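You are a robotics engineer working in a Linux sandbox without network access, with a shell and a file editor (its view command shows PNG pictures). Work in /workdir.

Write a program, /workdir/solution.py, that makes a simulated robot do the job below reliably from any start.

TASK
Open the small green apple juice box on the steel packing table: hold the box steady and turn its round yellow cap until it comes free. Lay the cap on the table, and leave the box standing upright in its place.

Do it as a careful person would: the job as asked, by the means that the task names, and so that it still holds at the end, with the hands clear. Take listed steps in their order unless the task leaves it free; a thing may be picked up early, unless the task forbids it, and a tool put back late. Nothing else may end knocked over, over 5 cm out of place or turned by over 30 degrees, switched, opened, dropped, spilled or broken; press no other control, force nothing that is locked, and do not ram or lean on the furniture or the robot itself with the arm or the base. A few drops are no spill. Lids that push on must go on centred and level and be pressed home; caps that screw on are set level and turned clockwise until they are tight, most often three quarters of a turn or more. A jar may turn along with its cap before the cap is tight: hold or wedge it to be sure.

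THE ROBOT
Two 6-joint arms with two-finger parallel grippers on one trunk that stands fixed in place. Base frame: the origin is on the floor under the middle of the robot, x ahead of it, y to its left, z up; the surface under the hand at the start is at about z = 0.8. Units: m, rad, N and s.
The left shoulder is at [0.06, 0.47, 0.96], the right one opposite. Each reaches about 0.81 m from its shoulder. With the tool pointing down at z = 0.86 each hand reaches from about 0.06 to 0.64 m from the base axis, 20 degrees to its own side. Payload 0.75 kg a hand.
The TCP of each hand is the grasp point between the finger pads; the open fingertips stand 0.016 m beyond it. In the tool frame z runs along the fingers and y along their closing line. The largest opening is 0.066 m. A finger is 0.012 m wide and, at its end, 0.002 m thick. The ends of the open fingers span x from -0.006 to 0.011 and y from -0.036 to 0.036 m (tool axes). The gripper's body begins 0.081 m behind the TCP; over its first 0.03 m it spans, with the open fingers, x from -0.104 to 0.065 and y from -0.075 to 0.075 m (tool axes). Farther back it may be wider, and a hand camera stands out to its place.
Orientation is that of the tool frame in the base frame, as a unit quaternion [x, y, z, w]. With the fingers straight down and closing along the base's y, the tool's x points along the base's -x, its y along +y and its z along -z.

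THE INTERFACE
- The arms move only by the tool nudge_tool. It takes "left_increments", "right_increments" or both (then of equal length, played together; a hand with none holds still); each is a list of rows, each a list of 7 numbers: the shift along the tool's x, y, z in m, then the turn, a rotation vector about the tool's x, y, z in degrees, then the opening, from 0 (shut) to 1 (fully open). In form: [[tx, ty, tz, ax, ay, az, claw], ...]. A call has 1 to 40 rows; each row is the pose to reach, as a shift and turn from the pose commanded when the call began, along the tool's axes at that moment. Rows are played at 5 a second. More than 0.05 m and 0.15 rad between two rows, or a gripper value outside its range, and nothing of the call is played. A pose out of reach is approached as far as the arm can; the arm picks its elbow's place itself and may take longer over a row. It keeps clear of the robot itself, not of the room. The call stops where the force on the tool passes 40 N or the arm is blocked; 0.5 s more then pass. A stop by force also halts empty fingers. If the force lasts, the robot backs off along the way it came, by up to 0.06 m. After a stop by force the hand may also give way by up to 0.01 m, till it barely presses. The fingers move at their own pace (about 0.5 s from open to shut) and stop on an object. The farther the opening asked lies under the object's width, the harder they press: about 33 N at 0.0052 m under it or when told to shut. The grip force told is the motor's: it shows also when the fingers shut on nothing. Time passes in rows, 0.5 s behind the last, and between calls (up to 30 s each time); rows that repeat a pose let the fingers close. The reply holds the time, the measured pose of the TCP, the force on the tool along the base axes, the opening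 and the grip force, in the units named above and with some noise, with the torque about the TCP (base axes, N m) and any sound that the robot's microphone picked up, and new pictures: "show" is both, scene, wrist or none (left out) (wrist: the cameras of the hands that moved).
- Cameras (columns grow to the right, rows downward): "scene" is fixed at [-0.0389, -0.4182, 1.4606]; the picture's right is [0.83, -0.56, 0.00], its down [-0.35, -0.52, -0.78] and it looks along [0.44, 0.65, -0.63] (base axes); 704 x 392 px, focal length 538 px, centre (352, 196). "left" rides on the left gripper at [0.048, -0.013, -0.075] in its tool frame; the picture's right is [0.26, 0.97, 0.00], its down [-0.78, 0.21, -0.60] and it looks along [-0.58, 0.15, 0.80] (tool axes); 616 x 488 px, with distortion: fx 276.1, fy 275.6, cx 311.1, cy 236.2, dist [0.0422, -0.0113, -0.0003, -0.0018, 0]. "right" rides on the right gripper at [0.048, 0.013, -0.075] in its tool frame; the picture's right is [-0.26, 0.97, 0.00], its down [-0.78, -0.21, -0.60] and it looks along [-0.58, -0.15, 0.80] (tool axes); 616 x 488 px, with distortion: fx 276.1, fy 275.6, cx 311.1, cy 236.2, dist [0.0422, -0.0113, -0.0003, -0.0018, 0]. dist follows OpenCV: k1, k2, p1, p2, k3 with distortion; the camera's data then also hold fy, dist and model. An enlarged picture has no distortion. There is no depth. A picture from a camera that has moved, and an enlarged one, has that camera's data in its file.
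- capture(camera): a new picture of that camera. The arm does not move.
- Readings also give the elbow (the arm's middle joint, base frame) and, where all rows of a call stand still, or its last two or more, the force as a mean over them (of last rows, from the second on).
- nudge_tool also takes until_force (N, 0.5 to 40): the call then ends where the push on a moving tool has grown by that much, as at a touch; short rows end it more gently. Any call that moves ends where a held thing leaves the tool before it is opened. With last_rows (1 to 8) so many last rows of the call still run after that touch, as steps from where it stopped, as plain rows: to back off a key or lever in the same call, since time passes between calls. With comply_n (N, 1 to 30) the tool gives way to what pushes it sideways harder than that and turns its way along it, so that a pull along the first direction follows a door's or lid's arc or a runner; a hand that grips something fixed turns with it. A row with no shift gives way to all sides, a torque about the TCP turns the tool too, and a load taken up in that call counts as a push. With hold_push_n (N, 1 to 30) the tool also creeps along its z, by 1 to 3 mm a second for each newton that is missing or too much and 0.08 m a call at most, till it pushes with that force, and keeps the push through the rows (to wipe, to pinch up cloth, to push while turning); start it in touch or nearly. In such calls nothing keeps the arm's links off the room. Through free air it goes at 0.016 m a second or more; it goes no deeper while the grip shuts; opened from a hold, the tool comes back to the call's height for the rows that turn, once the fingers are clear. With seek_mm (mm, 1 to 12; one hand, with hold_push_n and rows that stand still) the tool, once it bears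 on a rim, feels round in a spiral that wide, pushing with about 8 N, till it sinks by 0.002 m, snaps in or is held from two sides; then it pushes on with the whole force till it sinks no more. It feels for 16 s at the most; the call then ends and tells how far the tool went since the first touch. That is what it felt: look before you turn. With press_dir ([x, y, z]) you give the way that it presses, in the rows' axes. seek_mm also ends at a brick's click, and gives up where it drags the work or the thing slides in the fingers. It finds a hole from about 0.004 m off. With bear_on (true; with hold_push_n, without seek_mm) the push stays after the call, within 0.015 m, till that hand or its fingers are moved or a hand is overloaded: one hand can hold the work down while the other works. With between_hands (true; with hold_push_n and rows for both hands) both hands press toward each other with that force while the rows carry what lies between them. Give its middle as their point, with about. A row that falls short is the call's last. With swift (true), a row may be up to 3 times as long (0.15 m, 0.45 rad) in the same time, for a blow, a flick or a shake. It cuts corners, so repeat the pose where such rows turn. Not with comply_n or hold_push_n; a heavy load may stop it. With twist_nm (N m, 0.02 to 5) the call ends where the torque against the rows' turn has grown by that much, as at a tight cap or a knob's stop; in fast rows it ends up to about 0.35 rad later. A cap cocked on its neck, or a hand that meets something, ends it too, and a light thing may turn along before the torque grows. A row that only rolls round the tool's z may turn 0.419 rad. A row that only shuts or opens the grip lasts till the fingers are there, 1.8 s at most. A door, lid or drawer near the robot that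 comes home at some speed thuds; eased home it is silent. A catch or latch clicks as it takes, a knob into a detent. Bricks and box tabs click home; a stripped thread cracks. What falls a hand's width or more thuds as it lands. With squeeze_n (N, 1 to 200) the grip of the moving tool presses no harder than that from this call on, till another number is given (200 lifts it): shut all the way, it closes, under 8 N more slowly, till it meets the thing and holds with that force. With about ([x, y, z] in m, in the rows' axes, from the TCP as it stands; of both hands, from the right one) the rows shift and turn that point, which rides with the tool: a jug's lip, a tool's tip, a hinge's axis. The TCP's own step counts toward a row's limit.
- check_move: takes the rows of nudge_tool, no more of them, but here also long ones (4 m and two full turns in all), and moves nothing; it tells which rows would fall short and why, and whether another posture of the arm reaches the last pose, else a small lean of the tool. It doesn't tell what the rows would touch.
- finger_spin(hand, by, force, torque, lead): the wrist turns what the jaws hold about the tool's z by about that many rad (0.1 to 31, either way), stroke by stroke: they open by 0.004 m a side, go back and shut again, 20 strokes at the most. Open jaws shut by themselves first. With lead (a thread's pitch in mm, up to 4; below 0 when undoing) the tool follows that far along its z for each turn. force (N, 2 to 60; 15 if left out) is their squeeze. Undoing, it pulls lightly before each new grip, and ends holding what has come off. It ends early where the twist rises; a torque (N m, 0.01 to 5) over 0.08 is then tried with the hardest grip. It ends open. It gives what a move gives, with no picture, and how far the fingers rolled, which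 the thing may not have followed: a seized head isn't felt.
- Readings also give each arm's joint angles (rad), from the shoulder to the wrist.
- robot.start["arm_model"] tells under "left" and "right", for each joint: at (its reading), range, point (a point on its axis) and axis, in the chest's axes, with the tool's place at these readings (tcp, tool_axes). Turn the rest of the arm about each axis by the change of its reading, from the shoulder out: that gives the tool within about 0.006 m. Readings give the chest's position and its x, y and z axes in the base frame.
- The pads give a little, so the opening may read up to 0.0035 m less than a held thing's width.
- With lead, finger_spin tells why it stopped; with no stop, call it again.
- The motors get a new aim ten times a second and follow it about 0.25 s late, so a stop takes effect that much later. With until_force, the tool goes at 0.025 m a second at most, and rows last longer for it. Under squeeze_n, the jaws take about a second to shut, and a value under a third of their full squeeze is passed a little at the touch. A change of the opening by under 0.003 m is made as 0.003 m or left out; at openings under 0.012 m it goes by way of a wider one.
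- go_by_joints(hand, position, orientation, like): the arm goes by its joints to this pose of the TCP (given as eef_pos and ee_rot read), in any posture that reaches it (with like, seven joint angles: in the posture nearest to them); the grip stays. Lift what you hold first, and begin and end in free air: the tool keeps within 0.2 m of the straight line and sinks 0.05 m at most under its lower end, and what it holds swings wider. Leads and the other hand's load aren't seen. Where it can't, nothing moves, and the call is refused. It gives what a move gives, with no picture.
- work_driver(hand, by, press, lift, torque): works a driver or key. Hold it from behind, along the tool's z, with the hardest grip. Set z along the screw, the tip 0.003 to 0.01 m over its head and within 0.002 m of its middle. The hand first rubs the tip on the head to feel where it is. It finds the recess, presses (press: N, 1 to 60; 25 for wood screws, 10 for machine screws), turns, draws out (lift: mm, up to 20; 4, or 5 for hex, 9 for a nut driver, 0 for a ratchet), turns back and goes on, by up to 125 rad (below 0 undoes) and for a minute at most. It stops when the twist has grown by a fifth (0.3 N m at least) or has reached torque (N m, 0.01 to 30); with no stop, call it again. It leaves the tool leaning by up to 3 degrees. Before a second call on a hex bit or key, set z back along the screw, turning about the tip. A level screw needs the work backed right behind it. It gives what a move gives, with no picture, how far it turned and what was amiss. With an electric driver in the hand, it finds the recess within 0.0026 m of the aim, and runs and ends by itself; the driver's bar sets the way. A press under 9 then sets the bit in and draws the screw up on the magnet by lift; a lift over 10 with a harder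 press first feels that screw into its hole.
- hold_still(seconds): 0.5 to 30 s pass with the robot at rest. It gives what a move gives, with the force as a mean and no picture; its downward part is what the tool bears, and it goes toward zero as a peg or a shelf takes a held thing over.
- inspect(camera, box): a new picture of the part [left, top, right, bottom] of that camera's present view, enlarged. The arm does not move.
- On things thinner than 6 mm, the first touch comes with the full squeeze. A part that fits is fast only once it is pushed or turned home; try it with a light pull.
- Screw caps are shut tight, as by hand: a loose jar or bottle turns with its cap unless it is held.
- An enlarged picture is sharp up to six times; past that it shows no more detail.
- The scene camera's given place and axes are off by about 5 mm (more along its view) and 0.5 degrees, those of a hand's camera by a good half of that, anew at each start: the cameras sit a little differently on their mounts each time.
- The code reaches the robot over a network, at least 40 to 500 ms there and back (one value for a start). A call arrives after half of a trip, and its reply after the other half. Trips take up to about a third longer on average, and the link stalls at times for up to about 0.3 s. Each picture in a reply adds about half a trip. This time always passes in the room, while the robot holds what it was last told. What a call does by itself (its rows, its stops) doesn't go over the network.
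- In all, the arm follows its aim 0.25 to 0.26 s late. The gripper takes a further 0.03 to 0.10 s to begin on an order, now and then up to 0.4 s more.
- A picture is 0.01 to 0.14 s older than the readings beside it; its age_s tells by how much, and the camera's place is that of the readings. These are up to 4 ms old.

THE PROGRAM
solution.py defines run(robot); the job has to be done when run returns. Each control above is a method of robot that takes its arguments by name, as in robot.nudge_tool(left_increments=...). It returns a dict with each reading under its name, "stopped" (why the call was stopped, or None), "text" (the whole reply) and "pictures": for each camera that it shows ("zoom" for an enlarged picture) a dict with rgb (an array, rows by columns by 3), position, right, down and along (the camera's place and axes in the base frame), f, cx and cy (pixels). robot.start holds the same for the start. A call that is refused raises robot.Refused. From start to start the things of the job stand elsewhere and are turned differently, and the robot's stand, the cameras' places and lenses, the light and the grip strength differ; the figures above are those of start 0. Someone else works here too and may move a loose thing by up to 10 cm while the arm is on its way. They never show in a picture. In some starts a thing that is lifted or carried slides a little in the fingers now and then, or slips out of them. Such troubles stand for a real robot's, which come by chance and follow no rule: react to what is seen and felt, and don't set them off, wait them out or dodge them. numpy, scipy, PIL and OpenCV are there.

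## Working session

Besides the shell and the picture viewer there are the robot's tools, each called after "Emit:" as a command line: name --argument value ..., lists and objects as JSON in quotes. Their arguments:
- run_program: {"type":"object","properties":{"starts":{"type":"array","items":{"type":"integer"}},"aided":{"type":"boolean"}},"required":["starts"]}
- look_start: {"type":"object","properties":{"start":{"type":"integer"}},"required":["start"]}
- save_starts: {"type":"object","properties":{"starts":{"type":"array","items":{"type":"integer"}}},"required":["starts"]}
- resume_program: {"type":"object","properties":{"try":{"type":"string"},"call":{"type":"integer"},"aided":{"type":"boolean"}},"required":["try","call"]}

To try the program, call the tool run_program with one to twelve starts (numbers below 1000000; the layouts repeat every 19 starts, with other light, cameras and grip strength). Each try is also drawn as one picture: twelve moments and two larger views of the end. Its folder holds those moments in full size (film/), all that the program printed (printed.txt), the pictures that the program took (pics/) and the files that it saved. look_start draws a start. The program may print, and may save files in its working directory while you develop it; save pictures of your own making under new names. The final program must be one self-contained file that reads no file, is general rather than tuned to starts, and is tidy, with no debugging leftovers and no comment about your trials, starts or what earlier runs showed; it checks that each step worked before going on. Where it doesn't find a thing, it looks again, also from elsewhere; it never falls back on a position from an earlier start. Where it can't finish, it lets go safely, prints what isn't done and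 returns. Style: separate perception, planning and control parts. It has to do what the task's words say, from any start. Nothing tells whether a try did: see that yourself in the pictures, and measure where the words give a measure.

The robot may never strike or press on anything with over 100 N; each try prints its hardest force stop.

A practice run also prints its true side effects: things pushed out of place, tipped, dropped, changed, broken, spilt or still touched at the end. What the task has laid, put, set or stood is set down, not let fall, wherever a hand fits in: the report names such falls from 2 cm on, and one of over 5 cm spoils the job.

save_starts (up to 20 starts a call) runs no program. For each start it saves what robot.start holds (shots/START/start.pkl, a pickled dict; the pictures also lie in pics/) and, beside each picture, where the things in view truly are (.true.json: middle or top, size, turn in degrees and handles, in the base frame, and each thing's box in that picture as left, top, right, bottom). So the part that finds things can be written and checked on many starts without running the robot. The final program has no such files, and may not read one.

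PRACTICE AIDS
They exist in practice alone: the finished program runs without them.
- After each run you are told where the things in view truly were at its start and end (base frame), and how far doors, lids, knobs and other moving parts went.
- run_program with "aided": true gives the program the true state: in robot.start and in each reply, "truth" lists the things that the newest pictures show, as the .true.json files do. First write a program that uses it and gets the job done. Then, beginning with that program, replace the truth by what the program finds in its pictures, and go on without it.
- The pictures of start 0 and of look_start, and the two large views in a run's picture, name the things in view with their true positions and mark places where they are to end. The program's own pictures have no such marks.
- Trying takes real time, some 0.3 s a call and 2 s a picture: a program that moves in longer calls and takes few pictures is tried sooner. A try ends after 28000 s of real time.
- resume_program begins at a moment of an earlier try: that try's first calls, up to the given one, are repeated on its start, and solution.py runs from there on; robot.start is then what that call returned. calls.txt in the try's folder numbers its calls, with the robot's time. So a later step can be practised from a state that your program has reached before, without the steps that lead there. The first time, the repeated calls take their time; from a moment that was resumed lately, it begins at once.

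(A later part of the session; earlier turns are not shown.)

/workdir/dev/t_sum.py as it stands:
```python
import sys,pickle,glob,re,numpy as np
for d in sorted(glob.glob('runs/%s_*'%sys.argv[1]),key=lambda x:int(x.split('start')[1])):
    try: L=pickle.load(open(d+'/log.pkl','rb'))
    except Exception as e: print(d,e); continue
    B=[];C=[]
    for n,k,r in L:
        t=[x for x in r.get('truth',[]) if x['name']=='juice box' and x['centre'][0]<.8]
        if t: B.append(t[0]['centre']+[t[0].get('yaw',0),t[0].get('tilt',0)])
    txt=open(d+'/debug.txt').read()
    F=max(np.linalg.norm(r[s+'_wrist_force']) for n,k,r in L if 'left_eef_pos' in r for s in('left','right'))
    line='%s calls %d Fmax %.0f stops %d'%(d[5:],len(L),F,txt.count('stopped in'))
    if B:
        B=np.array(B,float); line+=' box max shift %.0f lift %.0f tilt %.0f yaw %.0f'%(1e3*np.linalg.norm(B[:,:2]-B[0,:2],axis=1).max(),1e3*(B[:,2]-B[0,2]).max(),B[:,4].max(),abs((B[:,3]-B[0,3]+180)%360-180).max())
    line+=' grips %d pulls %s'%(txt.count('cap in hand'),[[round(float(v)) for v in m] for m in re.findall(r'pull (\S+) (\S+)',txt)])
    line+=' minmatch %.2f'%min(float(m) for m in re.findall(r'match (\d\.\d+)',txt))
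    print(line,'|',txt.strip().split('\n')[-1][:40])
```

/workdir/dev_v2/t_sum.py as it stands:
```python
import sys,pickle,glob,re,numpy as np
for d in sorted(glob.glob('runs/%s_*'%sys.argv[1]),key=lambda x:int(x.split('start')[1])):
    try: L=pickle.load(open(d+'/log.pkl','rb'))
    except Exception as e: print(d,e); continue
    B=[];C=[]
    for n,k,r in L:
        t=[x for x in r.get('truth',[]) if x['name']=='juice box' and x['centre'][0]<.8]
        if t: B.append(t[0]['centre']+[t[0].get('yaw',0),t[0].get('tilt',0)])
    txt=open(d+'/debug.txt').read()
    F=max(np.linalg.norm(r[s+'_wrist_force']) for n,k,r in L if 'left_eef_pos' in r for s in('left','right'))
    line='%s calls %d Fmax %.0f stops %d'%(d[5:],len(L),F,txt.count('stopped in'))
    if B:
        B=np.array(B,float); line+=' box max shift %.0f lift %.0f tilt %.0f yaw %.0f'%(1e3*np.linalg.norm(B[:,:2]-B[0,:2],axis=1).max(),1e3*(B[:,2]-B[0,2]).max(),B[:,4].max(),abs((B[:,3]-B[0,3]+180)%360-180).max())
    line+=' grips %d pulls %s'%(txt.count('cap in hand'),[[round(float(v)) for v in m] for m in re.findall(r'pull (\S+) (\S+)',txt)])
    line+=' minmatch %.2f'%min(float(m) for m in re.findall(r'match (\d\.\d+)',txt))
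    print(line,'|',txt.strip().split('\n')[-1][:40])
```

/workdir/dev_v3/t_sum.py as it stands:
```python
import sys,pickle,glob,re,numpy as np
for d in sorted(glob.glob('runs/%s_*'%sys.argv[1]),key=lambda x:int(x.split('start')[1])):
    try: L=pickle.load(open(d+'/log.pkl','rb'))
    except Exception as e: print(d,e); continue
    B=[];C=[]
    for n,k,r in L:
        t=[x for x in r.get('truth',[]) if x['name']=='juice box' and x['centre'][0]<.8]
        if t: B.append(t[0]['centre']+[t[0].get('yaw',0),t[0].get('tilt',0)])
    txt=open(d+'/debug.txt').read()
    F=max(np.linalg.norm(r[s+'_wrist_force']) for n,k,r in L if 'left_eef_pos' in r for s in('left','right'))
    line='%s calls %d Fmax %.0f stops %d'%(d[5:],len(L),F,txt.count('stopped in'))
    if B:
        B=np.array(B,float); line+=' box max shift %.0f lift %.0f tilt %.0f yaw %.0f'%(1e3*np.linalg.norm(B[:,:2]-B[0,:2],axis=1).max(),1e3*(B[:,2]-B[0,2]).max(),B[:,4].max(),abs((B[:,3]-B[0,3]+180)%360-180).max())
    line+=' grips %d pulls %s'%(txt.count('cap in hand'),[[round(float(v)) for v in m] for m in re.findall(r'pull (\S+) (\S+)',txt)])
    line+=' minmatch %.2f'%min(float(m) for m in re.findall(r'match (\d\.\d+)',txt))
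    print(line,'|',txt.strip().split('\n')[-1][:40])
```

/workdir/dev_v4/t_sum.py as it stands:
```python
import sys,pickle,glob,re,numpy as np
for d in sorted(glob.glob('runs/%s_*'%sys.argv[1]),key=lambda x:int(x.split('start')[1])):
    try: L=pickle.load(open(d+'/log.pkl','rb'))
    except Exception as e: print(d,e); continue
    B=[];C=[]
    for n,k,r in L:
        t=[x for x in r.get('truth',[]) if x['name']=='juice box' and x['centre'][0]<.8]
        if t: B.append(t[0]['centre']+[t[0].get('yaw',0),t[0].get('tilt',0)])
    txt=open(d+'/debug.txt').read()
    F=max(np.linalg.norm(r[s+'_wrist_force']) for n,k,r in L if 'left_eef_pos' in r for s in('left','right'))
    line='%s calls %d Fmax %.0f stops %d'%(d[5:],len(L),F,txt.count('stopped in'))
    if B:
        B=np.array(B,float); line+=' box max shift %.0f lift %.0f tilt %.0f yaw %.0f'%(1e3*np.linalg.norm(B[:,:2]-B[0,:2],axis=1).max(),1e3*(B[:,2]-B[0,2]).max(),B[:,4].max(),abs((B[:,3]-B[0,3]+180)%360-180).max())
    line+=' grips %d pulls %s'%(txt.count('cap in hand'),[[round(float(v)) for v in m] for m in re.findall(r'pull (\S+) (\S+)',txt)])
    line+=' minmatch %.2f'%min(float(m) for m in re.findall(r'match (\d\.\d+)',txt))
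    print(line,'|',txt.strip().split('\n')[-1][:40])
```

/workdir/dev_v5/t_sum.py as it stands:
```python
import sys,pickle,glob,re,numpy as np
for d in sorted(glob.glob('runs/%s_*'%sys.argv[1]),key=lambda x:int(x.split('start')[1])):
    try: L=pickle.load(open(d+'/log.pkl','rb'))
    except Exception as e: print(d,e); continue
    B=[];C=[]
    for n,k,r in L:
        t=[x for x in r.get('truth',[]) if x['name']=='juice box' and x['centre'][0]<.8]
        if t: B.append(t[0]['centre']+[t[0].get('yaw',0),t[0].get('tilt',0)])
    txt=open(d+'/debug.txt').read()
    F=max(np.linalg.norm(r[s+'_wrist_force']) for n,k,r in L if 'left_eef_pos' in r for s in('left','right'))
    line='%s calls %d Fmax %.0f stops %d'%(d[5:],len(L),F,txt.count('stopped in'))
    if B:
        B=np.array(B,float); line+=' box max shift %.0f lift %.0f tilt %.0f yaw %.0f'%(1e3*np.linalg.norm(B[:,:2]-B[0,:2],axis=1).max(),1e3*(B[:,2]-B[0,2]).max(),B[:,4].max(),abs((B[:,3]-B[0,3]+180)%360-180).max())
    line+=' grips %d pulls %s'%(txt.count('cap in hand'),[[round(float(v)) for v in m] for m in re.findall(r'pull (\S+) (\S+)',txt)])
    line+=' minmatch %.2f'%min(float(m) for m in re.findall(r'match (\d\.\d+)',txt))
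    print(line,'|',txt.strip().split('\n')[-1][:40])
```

Emit:
run_program --starts '[600041,600060,600079,600098,600056,600075,600094,600057,600076,600061,600049,600063]' --aided true

```text
start 600041: the program ran to its end; ended at 111 s after 92 calls; force stops 0; side effects: none; picture: runs/052_start600041/film.png
truly, at the start (base frame, m): juice box middle [0.453, 0.08, 0.859], turned -12.0 degrees; lid middle [0.453, 0.08, 0.916], turned -12.0 degrees; tare key middle [0.517, 0.22, 0.841], slid to -0.0 (shut 0.0, open 0.002); marker pen middle [0.472, 0.3, 0.809], turned -90.0 degrees; rubber stamp middle [0.51, 0.12, 0.839], turned -90.0 degrees; void slip middle [0.51, -0.12, 0.8], its own corners [[0.468, -0.06, 0.8], [0.477, -0.185, 0.8], [0.552, -0.18, 0.8], [0.543, -0.055, 0.8]], 100% lying open; packing slip middle [0.52, 0.02, 0.8], turned -90.0 degrees; parcel scale middle [0.638, 0.3, 0.826], turned -90.0 degrees; label roll middle [0.58, -0.1, 0.838], turned -90.0 degrees; print key middle [0.677, 0.005, 0.89], slid to -0.0 (shut 0.0, open 0.002); long parcel carton right flap middle [0.397, 0.661, 1.049], turned to 0.0 degrees (shut 90.0, open -10.0)
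truly, at the end (base frame, m): juice box middle [0.45, 0.08, 0.859], turned -12.0 degrees; lid middle [0.344, 0.254, 0.805], turned -11.0 degrees; tare key middle [0.517, 0.22, 0.841], slid to -0.0 (shut 0.0, open 0.002); marker pen middle [0.472, 0.3, 0.809], turned -90.0 degrees; rubber stamp middle [0.51, 0.12, 0.839], turned -90.0 degrees; void slip middle [0.51, -0.12, 0.8], its own corners [[0.468, -0.06, 0.8], [0.477, -0.185, 0.8], [0.552, -0.18, 0.8], [0.543, -0.055, 0.8]], 100% lying open; packing slip middle [0.52, 0.02, 0.8], turned -90.0 degrees; label roll middle [0.58, -0.1, 0.838], turned -90.0 degrees; parcel scale middle [0.638, 0.3, 0.826], turned -90.0 degrees; print key middle [0.677, 0.005, 0.89], slid to -0.0 (shut 0.0, open 0.002); long parcel carton right flap middle [0.397, 0.661, 1.049], turned to 0.0 degrees (shut 90.0, open -10.0); nut bag middle [0.6, -0.28, 0.815]
truly, parts that move: tare key slides from 0 (shut) to 2 (open) mm: -0 at the start, -0 to -0 on the way, -0 at the end; print key slides from 0 (shut) to 2 (open) mm: -0 at the start, -0 to -0 on the way, -0 at the end; long parcel carton right flap turns from 90 (shut) to -10 (open) degrees: 0 at the start, 0 to 0 on the way, 0 at the end; printer lid turns from 0 (shut) to 100 (open) degrees: -0 at the start, -0 to -0 on the way, -0 at the end
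Done: the box stands open in its place and its cap lies on the table.

start 600060: the program ran to its end; ended at 142 s after 93 calls; force stops 0; side effects: none; picture: runs/052_start600060/film.png
truly, at the start (base frame, m): juice box middle [0.453, 0.08, 0.859], turned -12.0 degrees; lid middle [0.453, 0.08, 0.916], turned -12.0 degrees; tare key middle [0.517, 0.22, 0.841], slid to -0.0 (shut 0.0, open 0.002); void slip middle [0.51, -0.12, 0.8], its own corners [[0.468, -0.06, 0.8], [0.477, -0.185, 0.8], [0.552, -0.18, 0.8], [0.543, -0.055, 0.8]], 100% lying open; packing slip middle [0.52, 0.02, 0.8], turned -90.0 degrees; rubber stamp middle [0.51, 0.12, 0.839], turned -90.0 degrees; marker pen middle [0.472, 0.3, 0.809], turned -90.0 degrees; label roll middle [0.58, -0.1, 0.838], turned -90.0 degrees; print key middle [0.677, 0.005, 0.89], slid to -0.0 (shut 0.0, open 0.002)
truly, at the end (base frame, m): juice box middle [0.458, 0.078, 0.859], turned -13.0 degrees; lid middle [0.349, 0.252, 0.805], turned 4.0 degrees; void slip middle [0.51, -0.12, 0.8], its own corners [[0.468, -0.06, 0.8], [0.477, -0.185, 0.8], [0.552, -0.18, 0.8], [0.543, -0.055, 0.8]], 100% lying open; packing slip middle [0.52, 0.02, 0.8], turned -90.0 degrees; tare key middle [0.517, 0.22, 0.841], slid to -0.0 (shut 0.0, open 0.002); rubber stamp middle [0.51, 0.12, 0.839], turned -90.0 degrees; label roll middle [0.58, -0.1, 0.838], turned -90.0 degrees; marker pen middle [0.472, 0.3, 0.809], turned -90.0 degrees; print key middle [0.677, 0.005, 0.89], slid to -0.0 (shut 0.0, open 0.002)
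truly, parts that move: tare key slides from 0 (shut) to 2 (open) mm: -0 at the start, -0 to -0 on the way, -0 at the end; print key slides from 0 (shut) to 2 (open) mm: -0 at the start, -0 to -0 on the way, -0 at the end; printer lid turns from 0 (shut) to 100 (open) degrees: -0 at the start, -0 to -0 on the way, -0 at the end; long parcel carton right flap turns from 90 (shut) to -10 (open) degrees: 0 at the start, 0 to 0 on the way, 0 at the end
Done: the box stands open in its place and its cap lies on the table.

start 600079: the program ran to its end; ended at 118 s after 87 calls; force stops 0; side effects: none; picture: runs/052_start600079/film.png
truly, at the start (base frame, m): juice box middle [0.453, 0.08, 0.859], turned -12.0 degrees; lid middle [0.453, 0.08, 0.916], turned -12.0 degrees; tare key middle [0.517, 0.22, 0.841], slid to -0.0 (shut 0.0, open 0.002); marker pen middle [0.472, 0.3, 0.809], turned -90.0 degrees; rubber stamp middle [0.51, 0.12, 0.839], turned -90.0 degrees; packing slip middle [0.52, 0.02, 0.8], turned -90.0 degrees; parcel scale middle [0.638, 0.3, 0.826], turned -90.0 degrees; void slip middle [0.51, -0.12, 0.8], its own corners [[0.468, -0.06, 0.8], [0.477, -0.185, 0.8], [0.552, -0.18, 0.8], [0.543, -0.055, 0.8]], 100% lying open; label roll middle [0.58, -0.1, 0.838], turned -90.0 degrees; print key middle [0.677, 0.005, 0.89], slid to -0.0 (shut 0.0, open 0.002); long parcel carton right flap middle [0.397, 0.661, 1.049], turned to 0.0 degrees (shut 90.0, open -10.0)
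truly, at the end (base frame, m): juice box middle [0.454, 0.08, 0.859], turned -14.0 degrees; lid middle [0.351, 0.244, 0.805], turned 3.0 degrees; tare key middle [0.517, 0.22, 0.841], slid to -0.0 (shut 0.0, open 0.002); marker pen middle [0.472, 0.3, 0.809], turned -90.0 degrees; rubber stamp middle [0.51, 0.12, 0.839], turned -90.0 degrees; void slip middle [0.51, -0.12, 0.8], its own corners [[0.468, -0.06, 0.8], [0.477, -0.185, 0.8], [0.552, -0.18, 0.8], [0.543, -0.055, 0.8]], 100% lying open; packing slip middle [0.52, 0.02, 0.8], turned -90.0 degrees; parcel scale middle [0.638, 0.3, 0.826], turned -90.0 degrees; label roll middle [0.58, -0.1, 0.838], turned -90.0 degrees; print key middle [0.677, 0.005, 0.89], slid to -0.0 (shut 0.0, open 0.002); long parcel carton right flap middle [0.397, 0.661, 1.049], turned to 0.0 degrees (shut 90.0, open -10.0)
truly, parts that move: tare key slides from 0 (shut) to 2 (open) mm: -0 at the start, -0 to -0 on the way, -0 at the end; print key slides from 0 (shut) to 2 (open) mm: -0 at the start, -0 to -0 on the way, -0 at the end; long parcel carton right flap turns from 90 (shut) to -10 (open) degrees: 0 at the start, 0 to 0 on the way, 0 at the end; printer lid turns from 0 (shut) to 100 (open) degrees: -0 at the start, -0 to -0 on the way, -0 at the end
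Done: the box stands open in its place and its cap lies on the table.

start 600098: the program ran to its end; ended at 118 s after 108 calls; force stops 0; side effects: none; picture: runs/052_start600098/film.png
truly, at the start (base frame, m): juice box middle [0.453, 0.08, 0.859], turned -12.0 degrees; lid middle [0.453, 0.08, 0.916], turned -12.0 degrees; tare key middle [0.517, 0.22, 0.841], slid to -0.0 (shut 0.0, open 0.002); marker pen middle [0.472, 0.3, 0.809], turned -90.0 degrees; rubber stamp middle [0.51, 0.12, 0.839], turned -90.0 degrees; void slip middle [0.51, -0.12, 0.8], its own corners [[0.468, -0.06, 0.8], [0.477, -0.185, 0.8], [0.552, -0.18, 0.8], [0.543, -0.055, 0.8]], 100% lying open; label roll middle [0.58, -0.1, 0.838], turned -90.0 degrees; packing slip middle [0.52, 0.02, 0.8], turned -90.0 degrees; parcel scale middle [0.638, 0.3, 0.826], turned -90.0 degrees; print key middle [0.677, 0.005, 0.89], slid to -0.0 (shut 0.0, open 0.002); nut bag middle [0.6, -0.28, 0.815]; long parcel carton right flap middle [0.397, 0.661, 1.049], turned to 0.0 degrees (shut 90.0, open -10.0); ink pad middle [0.715, -0.135, 0.808], turned -90.0 degrees; label printer middle [0.727, 0.04, 0.844], turned -90.0 degrees
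truly, at the end (base frame, m): juice box middle [0.455, 0.083, 0.859], turned -14.0 degrees; lid middle [0.353, 0.251, 0.805], turned -14.0 degrees; tare key middle [0.517, 0.22, 0.841], slid to -0.0 (shut 0.0, open 0.002); marker pen middle [0.472, 0.3, 0.809], turned -90.0 degrees; rubber stamp middle [0.51, 0.12, 0.839], turned -90.0 degrees; void slip middle [0.51, -0.12, 0.8], its own corners [[0.468, -0.06, 0.8], [0.477, -0.185, 0.8], [0.552, -0.18, 0.8], [0.543, -0.055, 0.8]], 100% lying open; label roll middle [0.58, -0.1, 0.838], turned -90.0 degrees; packing slip middle [0.52, 0.02, 0.8], turned -90.0 degrees; parcel scale middle [0.638, 0.3, 0.826], turned -90.0 degrees; print key middle [0.677, 0.005, 0.89], slid to -0.0 (shut 0.0, open 0.002); nut bag middle [0.6, -0.28, 0.815]; long parcel carton right flap middle [0.397, 0.661, 1.049], turned to 0.0 degrees (shut 90.0, open -10.0); ink pad middle [0.715, -0.135, 0.808], turned -90.0 degrees; label printer middle [0.727, 0.04, 0.844], turned -90.0 degrees; printer lid middle [0.763, 0.04, 0.903], turned to -0.0 degrees (shut 0.0, open 100.0)
truly, parts that move: tare key slides from 0 (shut) to 2 (open) mm: -0 at the start, -0 to -0 on the way, -0 at the end; print key slides from 0 (shut) to 2 (open) mm: -0 at the start, -0 to -0 on the way, -0 at the end; long parcel carton right flap turns from 90 (shut) to -10 (open) degrees: 0 at the start, 0 to 0 on the way, 0 at the end; printer lid turns from 0 (shut) to 100 (open) degrees: -0 at the start, -0 to -0 on the way, -0 at the end
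Done: the box stands open in its place and its cap lies on the table.

start 600056: the program ran to its end; ended at 112 s after 91 calls; force stops 0; side effects: none; picture: runs/052_start600056/film.png
truly, at the start (base frame, m): juice box middle [0.432, 0.06, 0.859], turned -106.0 degrees; lid middle [0.432, 0.06, 0.916], turned -106.0 degrees; void slip middle [0.51, -0.12, 0.8], its own corners [[0.468, -0.06, 0.8], [0.477, -0.185, 0.8], [0.552, -0.18, 0.8], [0.543, -0.055, 0.8]], 100% lying open; label roll middle [0.58, -0.1, 0.838], turned -90.0 degrees; packing slip middle [0.52, 0.02, 0.8], turned -90.0 degrees; tare key middle [0.517, 0.22, 0.841], slid to -0.0 (shut 0.0, open 0.002); rubber stamp middle [0.51, 0.12, 0.839], turned -90.0 degrees; marker pen middle [0.472, 0.3, 0.809], turned -90.0 degrees; nut bag middle [0.6, -0.28, 0.815]; print key middle [0.677, 0.005, 0.89], slid to -0.0 (shut 0.0, open 0.002); ink pad middle [0.715, -0.135, 0.808], turned -90.0 degrees
truly, at the end (base frame, m): juice box middle [0.43, 0.061, 0.859], turned -103.0 degrees; void slip middle [0.51, -0.12, 0.8], its own corners [[0.468, -0.06, 0.8], [0.477, -0.185, 0.8], [0.552, -0.18, 0.8], [0.543, -0.055, 0.8]], 100% lying open; lid middle [0.348, 0.216, 0.805], turned -95.0 degrees; label roll middle [0.58, -0.1, 0.838], turned -90.0 degrees; packing slip middle [0.52, 0.02, 0.8], turned -90.0 degrees; tare key middle [0.517, 0.22, 0.841], slid to -0.0 (shut 0.0, open 0.002); rubber stamp middle [0.51, 0.12, 0.839], turned -90.0 degrees; marker pen middle [0.472, 0.3, 0.809], turned -90.0 degrees; nut bag middle [0.6, -0.28, 0.815]; print key middle [0.677, 0.005, 0.89], slid to -0.0 (shut 0.0, open 0.002); ink pad middle [0.715, -0.135, 0.808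], turned -90.0 degrees
truly, parts that move: tare key slides from 0 (shut) to 2 (open) mm: -0 at the start, -0 to -0 on the way, -0 at the end; print key slides from 0 (shut) to 2 (open) mm: -0 at the start, -0 to -0 on the way, -0 at the end; printer lid turns from 0 (shut) to 100 (open) degrees: -0 at the start, -0 to -0 on the way, -0 at the end
Done: the box stands open in its place and its cap lies on the table.

start 600075: the program ran to its end; ended at 113 s after 96 calls; force stops 0; side effects: none; picture: runs/052_start600075/film.png
truly, at the start (base frame, m): juice box middle [0.432, 0.06, 0.859], turned -106.0 degrees; lid middle [0.432, 0.06, 0.916], turned -106.0 degrees; tare key middle [0.517, 0.22, 0.841], slid to -0.0 (shut 0.0, open 0.002); rubber stamp middle [0.51, 0.12, 0.839], turned -90.0 degrees; marker pen middle [0.472, 0.3, 0.809], turned -90.0 degrees; void slip middle [0.51, -0.12, 0.8], its own corners [[0.468, -0.06, 0.8], [0.477, -0.185, 0.8], [0.552, -0.18, 0.8], [0.543, -0.055, 0.8]], 100% lying open; label roll middle [0.58, -0.1, 0.838], turned -90.0 degrees; packing slip middle [0.52, 0.02, 0.8], turned -90.0 degrees; parcel scale middle [0.638, 0.3, 0.826], turned -90.0 degrees; nut bag middle [0.6, -0.28, 0.815]; print key middle [0.677, 0.005, 0.89], slid to -0.0 (shut 0.0, open 0.002); label printer middle [0.727, 0.04, 0.844], turned -90.0 degrees; ink pad middle [0.715, -0.135, 0.808], turned -90.0 degrees; printer lid middle [0.763, 0.04, 0.903], turned to -0.0 degrees (shut 0.0, open 100.0)
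truly, at the end (base frame, m): juice box middle [0.436, 0.058, 0.859], turned -105.0 degrees; lid middle [0.348, 0.218, 0.805], turned -88.0 degrees; tare key middle [0.517, 0.22, 0.841], slid to -0.0 (shut 0.0, open 0.002); rubber stamp middle [0.51, 0.12, 0.839], turned -90.0 degrees; marker pen middle [0.472, 0.3, 0.809], turned -90.0 degrees; void slip middle [0.51, -0.12, 0.8], its own corners [[0.468, -0.06, 0.8], [0.477, -0.185, 0.8], [0.552, -0.18, 0.8], [0.543, -0.055, 0.8]], 100% lying open; label roll middle [0.58, -0.1, 0.838], turned -90.0 degrees; packing slip middle [0.52, 0.02, 0.8], turned -90.0 degrees; parcel scale middle [0.638, 0.3, 0.826], turned -90.0 degrees; nut bag middle [0.6, -0.28, 0.815]; print key middle [0.677, 0.005, 0.89], slid to -0.0 (shut 0.0, open 0.002); label printer middle [0.727, 0.04, 0.844], turned -90.0 degrees; ink pad middle [0.715, -0.135, 0.808], turned -90.0 degrees; printer lid middle [0.763, 0.04, 0.903], turned to -0.0 degrees (shut 0.0, open 100.0)
truly, parts that move: tare key slides from 0 (shut) to 2 (open) mm: -0 at the start, -0 to -0 on the way, -0 at the end; print key slides from 0 (shut) to 2 (open) mm: -0 at the start, -0 to -0 on the way, -0 at the end; printer lid turns from 0 (shut) to 100 (open) degrees: -0 at the start, -0 to -0 on the way, -0 at the end
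Done: the box stands open in its place and its cap lies on the table.

start 600094: the program ran to its end; ended at 113 s after 93 calls; force stops 0; side effects: none; picture: runs/052_start600094/film.png
truly, at the start (base frame, m): juice box middle [0.432, 0.06, 0.859], turned -106.0 degrees; lid middle [0.432, 0.06, 0.916], turned -106.0 degrees; tare key middle [0.517, 0.22, 0.841], slid to -0.0 (shut 0.0, open 0.002); rubber stamp middle [0.51, 0.12, 0.839], turned -90.0 degrees; marker pen middle [0.472, 0.3, 0.809], turned -90.0 degrees; packing slip middle [0.52, 0.02, 0.8], turned -90.0 degrees; void slip middle [0.51, -0.12, 0.8], its own corners [[0.468, -0.06, 0.8], [0.477, -0.185, 0.8], [0.552, -0.18, 0.8], [0.543, -0.055, 0.8]], 100% lying open; parcel scale middle [0.638, 0.3, 0.826], turned -90.0 degrees; label roll middle [0.58, -0.1, 0.838], turned -90.0 degrees; print key middle [0.677, 0.005, 0.89], slid to -0.0 (shut 0.0, open 0.002); label printer middle [0.727, 0.04, 0.844], turned -90.0 degrees; printer lid middle [0.763, 0.04, 0.903], turned to -0.0 degrees (shut 0.0, open 100.0)
truly, at the end (base frame, m): juice box middle [0.432, 0.058, 0.859], turned -103.0 degrees; lid middle [0.351, 0.215, 0.805], turned -88.0 degrees; tare key middle [0.517, 0.22, 0.841], slid to -0.0 (shut 0.0, open 0.002); rubber stamp middle [0.51, 0.12, 0.839], turned -90.0 degrees; marker pen middle [0.472, 0.3, 0.809], turned -90.0 degrees; packing slip middle [0.52, 0.02, 0.8], turned -90.0 degrees; void slip middle [0.51, -0.12, 0.8], its own corners [[0.468, -0.06, 0.8], [0.477, -0.185, 0.8], [0.552, -0.18, 0.8], [0.543, -0.055, 0.8]], 100% lying open; parcel scale middle [0.638, 0.3, 0.826], turned -90.0 degrees; label roll middle [0.58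, -0.1, 0.838], turned -90.0 degrees; print key middle [0.677, 0.005, 0.89], slid to -0.0 (shut 0.0, open 0.002); label printer middle [0.727, 0.04, 0.844], turned -90.0 degrees; printer lid middle [0.763, 0.04, 0.903], turned to -0.0 degrees (shut 0.0, open 100.0); nut bag middle [0.6, -0.28, 0.815]
truly, parts that move: tare key slides from 0 (shut) to 2 (open) mm: -0 at the start, -0 to -0 on the way, -0 at the end; print key slides from 0 (shut) to 2 (open) mm: -0 at the start, -0 to -0 on the way, -0 at the end; printer lid turns from 0 (shut) to 100 (open) degrees: -0 at the start, -0 to -0 on the way, -0 at the end
Done: the box stands open in its place and its cap lies on the table.

start 600057: the program ran to its end; ended at 109 s after 92 calls; force stops 0; side effects: none; picture: runs/052_start600057/film.png
truly, at the start (base frame, m): juice box middle [0.39, -0.03, 0.859], turned -54.0 degrees; lid middle [0.39, -0.03, 0.916], turned -54.0 degrees; void slip middle [0.51, -0.07, 0.8], its own corners [[0.468, -0.01, 0.8], [0.477, -0.135, 0.8], [0.552, -0.13, 0.8], [0.543, -0.005, 0.8]], 100% lying open; label roll middle [0.58, -0.05, 0.838], turned -90.0 degrees; nut bag middle [0.6, -0.23, 0.815]; rubber stamp middle [0.51, 0.17, 0.839], turned -90.0 degrees; packing slip middle [0.52, 0.07, 0.8], turned -90.0 degrees; tare key middle [0.517, 0.27, 0.841], slid to -0.0 (shut 0.0, open 0.002); marker pen middle [0.472, 0.35, 0.809], turned -90.0 degrees; print key middle [0.677, 0.055, 0.89], slid to -0.0 (shut 0.0, open 0.002); ink pad middle [0.715, -0.085, 0.808], turned -90.0 degrees
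truly, at the end (base frame, m): juice box middle [0.392, -0.032, 0.859], turned -56.0 degrees; lid middle [0.346, -0.175, 0.805], turned 147.0 degrees; void slip middle [0.51, -0.07, 0.8], its own corners [[0.468, -0.01, 0.8], [0.477, -0.135, 0.8], [0.552, -0.13, 0.8], [0.543, -0.005, 0.8]], 100% lying open; label roll middle [0.58, -0.05, 0.838], turned -90.0 degrees; rubber stamp middle [0.51, 0.17, 0.839], turned -90.0 degrees; nut bag middle [0.6, -0.23, 0.815]; packing slip middle [0.52, 0.07, 0.8], turned -90.0 degrees; tare key middle [0.517, 0.27, 0.841], slid to -0.0 (shut 0.0, open 0.002); marker pen middle [0.472, 0.35, 0.809], turned -90.0 degrees; print key middle [0.677, 0.055, 0.89], slid to -0.0 (shut 0.0, open 0.002); ink pad middle [0.715, -0.085, 0.808], turned -90.0 degrees
truly, parts that move: tare key slides from 0 (shut) to 2 (open) mm: -0 at the start, -0 to -0 on the way, -0 at the end; print key slides from 0 (shut) to 2 (open) mm: -0 at the start, -0 to -0 on the way, -0 at the end; printer lid turns from 0 (shut) to 100 (open) degrees: -0 at the start, -0 to -0 on the way, -0 at the end; tape gun roller turns from 0 (shut) to 360 (open) degrees: 0 at the start, 0 to 0 on the way, 0 at the end; tape gun roll turns from 0 (shut) to 360 (open) degrees: -0 at the start, -0 to -0 on the way, -0 at the end
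Done: the box stands open in its place and its cap lies on the table.

start 600076: the program ran to its end; ended at 105 s after 96 calls; force stops 0; side effects: none; picture: runs/052_start600076/film.png
truly, at the start (base frame, m): juice box middle [0.39, -0.03, 0.859], turned -54.0 degrees; lid middle [0.39, -0.03, 0.916], turned -54.0 degrees; rubber stamp middle [0.51, 0.17, 0.839], turned -90.0 degrees; packing slip middle [0.52, 0.07, 0.8], turned -90.0 degrees; tare key middle [0.517, 0.27, 0.841], slid to -0.0 (shut 0.0, open 0.002); void slip middle [0.51, -0.07, 0.8], its own corners [[0.468, -0.01, 0.8], [0.477, -0.135, 0.8], [0.552, -0.13, 0.8], [0.543, -0.005, 0.8]], 100% lying open; label roll middle [0.58, -0.05, 0.838], turned -90.0 degrees; marker pen middle [0.472, 0.35, 0.809], turned -90.0 degrees; print key middle [0.677, 0.055, 0.89], slid to -0.0 (shut 0.0, open 0.002); nut bag middle [0.6, -0.23, 0.815]; label printer middle [0.727, 0.09, 0.844], turned -90.0 degrees
truly, at the end (base frame, m): juice box middle [0.389, -0.028, 0.859], turned -56.0 degrees; lid middle [0.347, -0.179, 0.805], turned 146.0 degrees; rubber stamp middle [0.51, 0.17, 0.839], turned -90.0 degrees; packing slip middle [0.52, 0.07, 0.8], turned -90.0 degrees; tare key middle [0.517, 0.27, 0.841], slid to -0.0 (shut 0.0, open 0.002); void slip middle [0.51, -0.07, 0.8], its own corners [[0.468, -0.01, 0.8], [0.477, -0.135, 0.8], [0.552, -0.13, 0.8], [0.543, -0.005, 0.8]], 100% lying open; label roll middle [0.58, -0.05, 0.838], turned -90.0 degrees; marker pen middle [0.472, 0.35, 0.809], turned -90.0 degrees; print key middle [0.677, 0.055, 0.89], slid to -0.0 (shut 0.0, open 0.002); nut bag middle [0.6, -0.23, 0.815]; label printer middle [0.727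, 0.09, 0.844], turned -90.0 degrees
truly, parts that move: tare key slides from 0 (shut) to 2 (open) mm: -0 at the start, -0 to -0 on the way, -0 at the end; print key slides from 0 (shut) to 2 (open) mm: -0 at the start, -0 to -0 on the way, -0 at the end; printer lid turns from 0 (shut) to 100 (open) degrees: -0 at the start, -0 to -0 on the way, -0 at the end; tape gun roller turns from 0 (shut) to 360 (open) degrees: 0 at the start, 0 to 0 on the way, 0 at the end; tape gun roll turns from 0 (shut) to 360 (open) degrees: -0 at the start, -0 to -0 on the way, -0 at the end
Done: the box stands open in its place and its cap lies on the table.

start 600061: the program ran to its end; ended at 125 s after 97 calls; force stops 0; side effects: none; picture: runs/052_start600061/film.png
truly, at the start (base frame, m): juice box middle [0.424, 0.078, 0.859], turned -153.0 degrees; lid middle [0.424, 0.078, 0.916], turned -153.0 degrees; void slip middle [0.51, -0.07, 0.8], its own corners [[0.468, -0.01, 0.8], [0.477, -0.135, 0.8], [0.552, -0.13, 0.8], [0.543, -0.005, 0.8]], 100% lying open; label roll middle [0.58, -0.05, 0.838], turned -90.0 degrees; packing slip middle [0.52, 0.07, 0.8], turned -90.0 degrees; rubber stamp middle [0.51, 0.17, 0.839], turned -90.0 degrees; tare key middle [0.517, 0.27, 0.841], slid to -0.0 (shut 0.0, open 0.002); nut bag middle [0.6, -0.23, 0.815]; print key middle [0.677, 0.055, 0.89], slid to -0.0 (shut 0.0, open 0.002); marker pen middle [0.472, 0.35, 0.809], turned -90.0 degrees; ink pad middle [0.715, -0.085, 0.808], turned -90.0 degrees; label printer middle [0.727, 0.09, 0.844], turned -90.0 degrees
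truly, at the end (base frame, m): juice box middle [0.423, 0.079, 0.859], turned -152.0 degrees; lid middle [0.349, -0.16, 0.805], turned 72.0 degrees; void slip middle [0.51, -0.07, 0.8], its own corners [[0.468, -0.01, 0.8], [0.477, -0.135, 0.8], [0.552, -0.13, 0.8], [0.543, -0.005, 0.8]], 100% lying open; label roll middle [0.58, -0.05, 0.838], turned -90.0 degrees; packing slip middle [0.52, 0.07, 0.8], turned -90.0 degrees; rubber stamp middle [0.51, 0.17, 0.839], turned -90.0 degrees; nut bag middle [0.6, -0.23, 0.815]; print key middle [0.677, 0.055, 0.89], slid to -0.0 (shut 0.0, open 0.002); marker pen middle [0.472, 0.35, 0.809], turned -90.0 degrees; ink pad middle [0.715, -0.085, 0.808], turned -90.0 degrees; label printer middle [0.727, 0.09, 0.844], turned -90.0 degrees
truly, parts that move: tare key slides from 0 (shut) to 2 (open) mm: -0 at the start, -0 to -0 on the way, -0 at the end; print key slides from 0 (shut) to 2 (open) mm: -0 at the start, -0 to -0 on the way, -0 at the end; printer lid turns from 0 (shut) to 100 (open) degrees: -0 at the start, -0 to -0 on the way, -0 at the end; tape gun roller turns from 0 (shut) to 360 (open) degrees: 0 at the start, 0 to 0 on the way, 0 at the end; tape gun roll turns from 0 (shut) to 360 (open) degrees: -0 at the start, -0 to -0 on the way, -0 at the end
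Note: fault swap
Done: the box stands open in its place and its cap lies on the table.

start 600049: the program ran to its end; ended at 132 s after 98 calls; force stops 0; side effects: none; picture: runs/052_start600049/film.png
truly, at the start (base frame, m): juice box middle [0.424, 0.099, 0.859], turned -36.0 degrees; lid middle [0.424, 0.099, 0.916], turned -36.0 degrees; tare key middle [0.567, 0.22, 0.841], slid to -0.0 (shut 0.0, open 0.002); void slip middle [0.56, -0.12, 0.8], its own corners [[0.518, -0.06, 0.8], [0.527, -0.185, 0.8], [0.602, -0.18, 0.8], [0.593, -0.055, 0.8]], 100% lying open; packing slip middle [0.57, 0.02, 0.8], turned -90.0 degrees; marker pen middle [0.522, 0.3, 0.809], turned -90.0 degrees; rubber stamp middle [0.56, 0.12, 0.839], turned -90.0 degrees; label roll middle [0.63, -0.1, 0.838], turned -90.0 degrees; print key middle [0.727, 0.005, 0.89], slid to -0.0 (shut 0.0, open 0.002); parcel scale middle [0.688, 0.3, 0.826], turned -90.0 degrees; nut bag middle [0.65, -0.28, 0.815]
truly, at the end (base frame, m): juice box middle [0.425, 0.101, 0.859], turned -38.0 degrees; lid middle [0.352, -0.161, 0.805], turned 164.0 degrees; tare key middle [0.567, 0.22, 0.841], slid to -0.0 (shut 0.0, open 0.002); void slip middle [0.56, -0.12, 0.8], its own corners [[0.518, -0.06, 0.8], [0.527, -0.185, 0.8], [0.602, -0.18, 0.8], [0.593, -0.055, 0.8]], 100% lying open; packing slip middle [0.57, 0.02, 0.8], turned -90.0 degrees; marker pen middle [0.522, 0.3, 0.809], turned -90.0 degrees; rubber stamp middle [0.56, 0.12, 0.839], turned -90.0 degrees; label roll middle [0.63, -0.1, 0.838], turned -90.0 degrees; print key middle [0.727, 0.005, 0.89], slid to -0.0 (shut 0.0, open 0.002); parcel scale middle [0.688, 0.3, 0.826], turned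 -90.0 degrees; nut bag middle [0.65, -0.28, 0.815]
truly, parts that move: tare key slides from 0 (shut) to 2 (open) mm: -0 at the start, -0 to -0 on the way, -0 at the end; print key slides from 0 (shut) to 2 (open) mm: -0 at the start, -0 to -0 on the way, -0 at the end; printer lid turns from 0 (shut) to 100 (open) degrees: -0 at the start, -0 to -0 on the way, -0 at the end
Note: fault swap
Done: the box stands open in its place and its cap lies on the table.

start 600063: the program ran to its end; ended at 128 s after 105 calls; force stops 0; side effects: none; picture: runs/052_start600063/film.png
truly, at the start (base frame, m): juice box middle [0.398, 0.092, 0.859], turned -99.0 degrees; lid middle [0.398, 0.092, 0.916], turned -99.0 degrees; void slip middle [0.51, -0.12, 0.8], its own corners [[0.468, -0.06, 0.8], [0.477, -0.185, 0.8], [0.552, -0.18, 0.8], [0.543, -0.055, 0.8]], 100% lying open; label roll middle [0.58, -0.1, 0.838], turned -90.0 degrees; tare key middle [0.517, 0.22, 0.841], slid to -0.0 (shut 0.0, open 0.002); packing slip middle [0.52, 0.02, 0.8], turned -90.0 degrees; marker pen middle [0.472, 0.3, 0.809], turned -90.0 degrees; rubber stamp middle [0.51, 0.12, 0.839], turned -90.0 degrees; print key middle [0.677, 0.005, 0.89], slid to -0.0 (shut 0.0, open 0.002); nut bag middle [0.6, -0.28, 0.815]; parcel scale middle [0.638, 0.3, 0.826], turned -90.0 degrees; ink pad middle [0.715, -0.135, 0.808], turned -90.0 degrees; label printer middle [0.727, 0.04, 0.844], turned -90.0 degrees; printer lid middle [0.763, 0.04, 0.903], turned to -0.0 degrees (shut 0.0, open 100.0)
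truly, at the end (base frame, m): juice box middle [0.394, 0.094, 0.859], turned -102.0 degrees; lid middle [0.386, -0.146, 0.805], turned 68.0 degrees; void slip middle [0.51, -0.12, 0.8], its own corners [[0.468, -0.06, 0.8], [0.477, -0.185, 0.8], [0.552, -0.18, 0.8], [0.543, -0.055, 0.8]], 100% lying open; tare key middle [0.517, 0.22, 0.841], slid to -0.0 (shut 0.0, open 0.002); packing slip middle [0.52, 0.02, 0.8], turned -90.0 degrees; label roll middle [0.58, -0.1, 0.838], turned -90.0 degrees; marker pen middle [0.472, 0.3, 0.809], turned -90.0 degrees; rubber stamp middle [0.51, 0.12, 0.839], turned -90.0 degrees; print key middle [0.677, 0.005, 0.89], slid to -0.0 (shut 0.0, open 0.002); nut bag middle [0.6, -0.28, 0.815]; parcel scale middle [0.638, 0.3, 0.826], turned -90.0 degrees; ink pad middle [0.715, -0.135, 0.808], turned -90.0 degrees; label printer middle [0.727, 0.04, 0.844], turned -90.0 degrees; printer lid middle [0.763, 0.04, 0.903], turned to -0.0 degrees (shut 0.0, open 100.0)
truly, parts that move: tare key slides from 0 (shut) to 2 (open) mm: -0 at the start, -0 to -0 on the way, -0 at the end; print key slides from 0 (shut) to 2 (open) mm: -0 at the start, -0 to -0 on the way, -0 at the end; printer lid turns from 0 (shut) to 100 (open) degrees: -0 at the start, -0 to -0 on the way, -0 at the end
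Note: fault swap
Done: the box stands open in its place and its cap lies on the table.
```

```bash
cd /workdir; OMP_NUM_THREADS=1 timeout 500 python3 dev/t_sum.py 052 | cut -c1-170; grep -h "^Plan" runs/052_*/debug.txt | cut -c1-140; grep -h "cap in hand" runs/052_*/debug.txt | tr -d '\n' | sed 's/cap in hand//g'; echo; grep -c "out of reach" runs/052_*/debug.txt
```

```text
052_start600041 calls 93 Fmax 31 stops 0 box max shift 25 lift 0 tilt 1 yaw 1 grips 3 pulls [[10, 0], [22, 0], [30, 0]] minmatch 0.87 | Done: the box stands open in its p
052_start600049 calls 99 Fmax 29 stops 0 box max shift 147 lift 0 tilt 1 yaw 2 grips 3 pulls [[7, 0], [21, 0], [32, 0]] minmatch 0.86 | Done: the box stands open in its p
052_start600056 calls 92 Fmax 27 stops 0 box max shift 26 lift 1 tilt 1 yaw 3 grips 3 pulls [[8, 0], [18, 0], [33, 0]] minmatch 0.85 | Done: the box stands open in its pl
052_start600057 calls 93 Fmax 34 stops 0 box max shift 3 lift 1 tilt 3 yaw 2 grips 3 pulls [[11, 0], [20, 0], [34, 0]] minmatch 0.79 | Done: the box stands open in its pl
052_start600060 calls 94 Fmax 33 stops 0 box max shift 22 lift 2 tilt 1 yaw 3 grips 3 pulls [[9, 0], [25, 0], [35, 0]] minmatch 0.88 | Done: the box stands open in its pl
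052_start600061 calls 98 Fmax 31 stops 0 box max shift 123 lift 1 tilt 2 yaw 2 grips 3 pulls [[7, 0], [19, 0], [33, 0]] minmatch 0.91 | Done: the box stands open in its p
052_start600063 calls 106 Fmax 36 stops 0 box max shift 106 lift 4 tilt 3 yaw 4 grips 3 pulls [[9, 0], [21, 0], [31, 0]] minmatch 0.91 | Done: the box stands open in its 
052_start600075 calls 97 Fmax 31 stops 0 box max shift 23 lift 2 tilt 2 yaw 2 grips 3 pulls [[6, 0], [19, 0], [34, 0]] minmatch 0.81 | Done: the box stands open in its pl
052_start600076 calls 97 Fmax 33 stops 0 box max shift 24 lift 1 tilt 2 yaw 2 grips 3 pulls [[13, 0], [19, 0], [29, 0]] minmatch 0.75 | Done: the box stands open in its p
052_start600079 calls 88 Fmax 31 stops 0 box max shift 25 lift 1 tilt 2 yaw 3 grips 3 pulls [[7, 0], [22, 0], [29, 0]] minmatch 0.91 | Done: the box stands open in its pl
052_start600094 calls 94 Fmax 25 stops 0 box max shift 53 lift 1 tilt 2 yaw 3 grips 3 pulls [[8, 0], [20, 0], [30, 0]] minmatch 0.86 | Done: the box stands open in its pl
052_start600098 calls 109 Fmax 34 stops 0 box max shift 5 lift 1 tilt 3 yaw 2 grips 4 pulls [[9, 0], [22, 0], [32, 0]] minmatch 0.49 | Done: the box stands open in its pl
Plan(holder='right', turner='left', heading=np.float64(1.4061394315127487), shift=array([-0.,  0., -0.]))
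Plan(holder='left', turner='right', heading=np.float64(-0.6002775519881851), shift=array([-0.1, -0.1, -0. ]))
Plan(holder='right', turner='left', heading=np.float64(1.3412146597131382), shift=array([-0.,  0., -0.]))
Plan(holder='left', turner='right', heading=np.float64(-0.9466055648727227), shift=array([-0., -0., -0.]))
Plan(holder='right', turner='left', heading=np.float64(1.407273109328461), shift=array([-0.,  0., -0.]))
Plan(holder='left', turner='right', heading=np.float64(-1.0255677244492816), shift=array([-0.1, -0.1, -0. ]))
Plan(holder='left', turner='right', heading=np.float64(-0.10484768285298074), shift=array([-0.1, -0.1, -0. ]))
Plan(holder='right', turner='left', heading=np.float64(1.3287992991214388), shift=array([-0.,  0., -0.]))
Plan(holder='left', turner='right', heading=np.float64(-0.8921707279878426), shift=array([-0., -0., -0.]))
Plan(holder='right', turner='left', heading=np.float64(1.3652041526465304), shift=array([-0.,  0., -0.]))
Plan(holder='right', turner='left', heading=np.float64(1.322459123548473), shift=array([-0.,  0., -0.]))
Plan(holder='right', turner='left', heading=np.float64(1.36012741971191), shift=array([-0.,  0., -0.]))
 [-0.4  0.7 13.6] [ 1.6  0.5 14. ] [ 2.5  0.8 12. ] [-0.6 -0.1 14.2] [ 0.  -1.  13.7] [ 2.5  0.3 16.8] [ 2.1  1.5 11.7] [-0.2  0.1 11.8] [ 0.6 -0.7 13.7] [ 3.8  1.3 17.1] [ 0.5 -0.3 13.9] [ 1.4 -0.  12.7] [ 1.7  1.3 13.8] [ 0.9  0.5 11.6] [ 0.4 -0.5 12.8] [ 0.8 -0.7 12.9] [ 0.2 -0.8 14.1] [ 1.4 -0.9 15. ] [-0.7 -0.8 14.7] [ 0.2  0.7 14.9] [-0.5 -0.5 10.4] [-0.5  0.  13.1] [ 0.3  0.9 14.5] [ 1.2  0.8 14.2] [ 0.3 -0.6 14.5] [ 0.2  0.  13.3] [ 0.9 -0.5 12.5] [ 1.6  0.3 13.5] [ 0.8 -0.6 12.9] [ 0.9  0.2 12. ] [ 0.6 -0.1 11.5] [-0.5 -0.3 12.8] [ 2.2  0.3 13.2] [ 2.4 -2.  15. ] [ 2.2 -1.6 13. ] [-0.   1.7 10.1] [ 0.1  0.1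 12.1]
runs/052_start600041/debug.txt:0
runs/052_start600049/debug.txt:0
runs/052_start600056/debug.txt:0
runs/052_start600057/debug.txt:0
runs/052_start600060/debug.txt:0
runs/052_start600061/debug.txt:0
runs/052_start600063/debug.txt:1
runs/052_start600075/debug.txt:0
runs/052_start600076/debug.txt:0
runs/052_start600079/debug.txt:0
runs/052_start600094/debug.txt:0
runs/052_start600098/debug.txt:0
```

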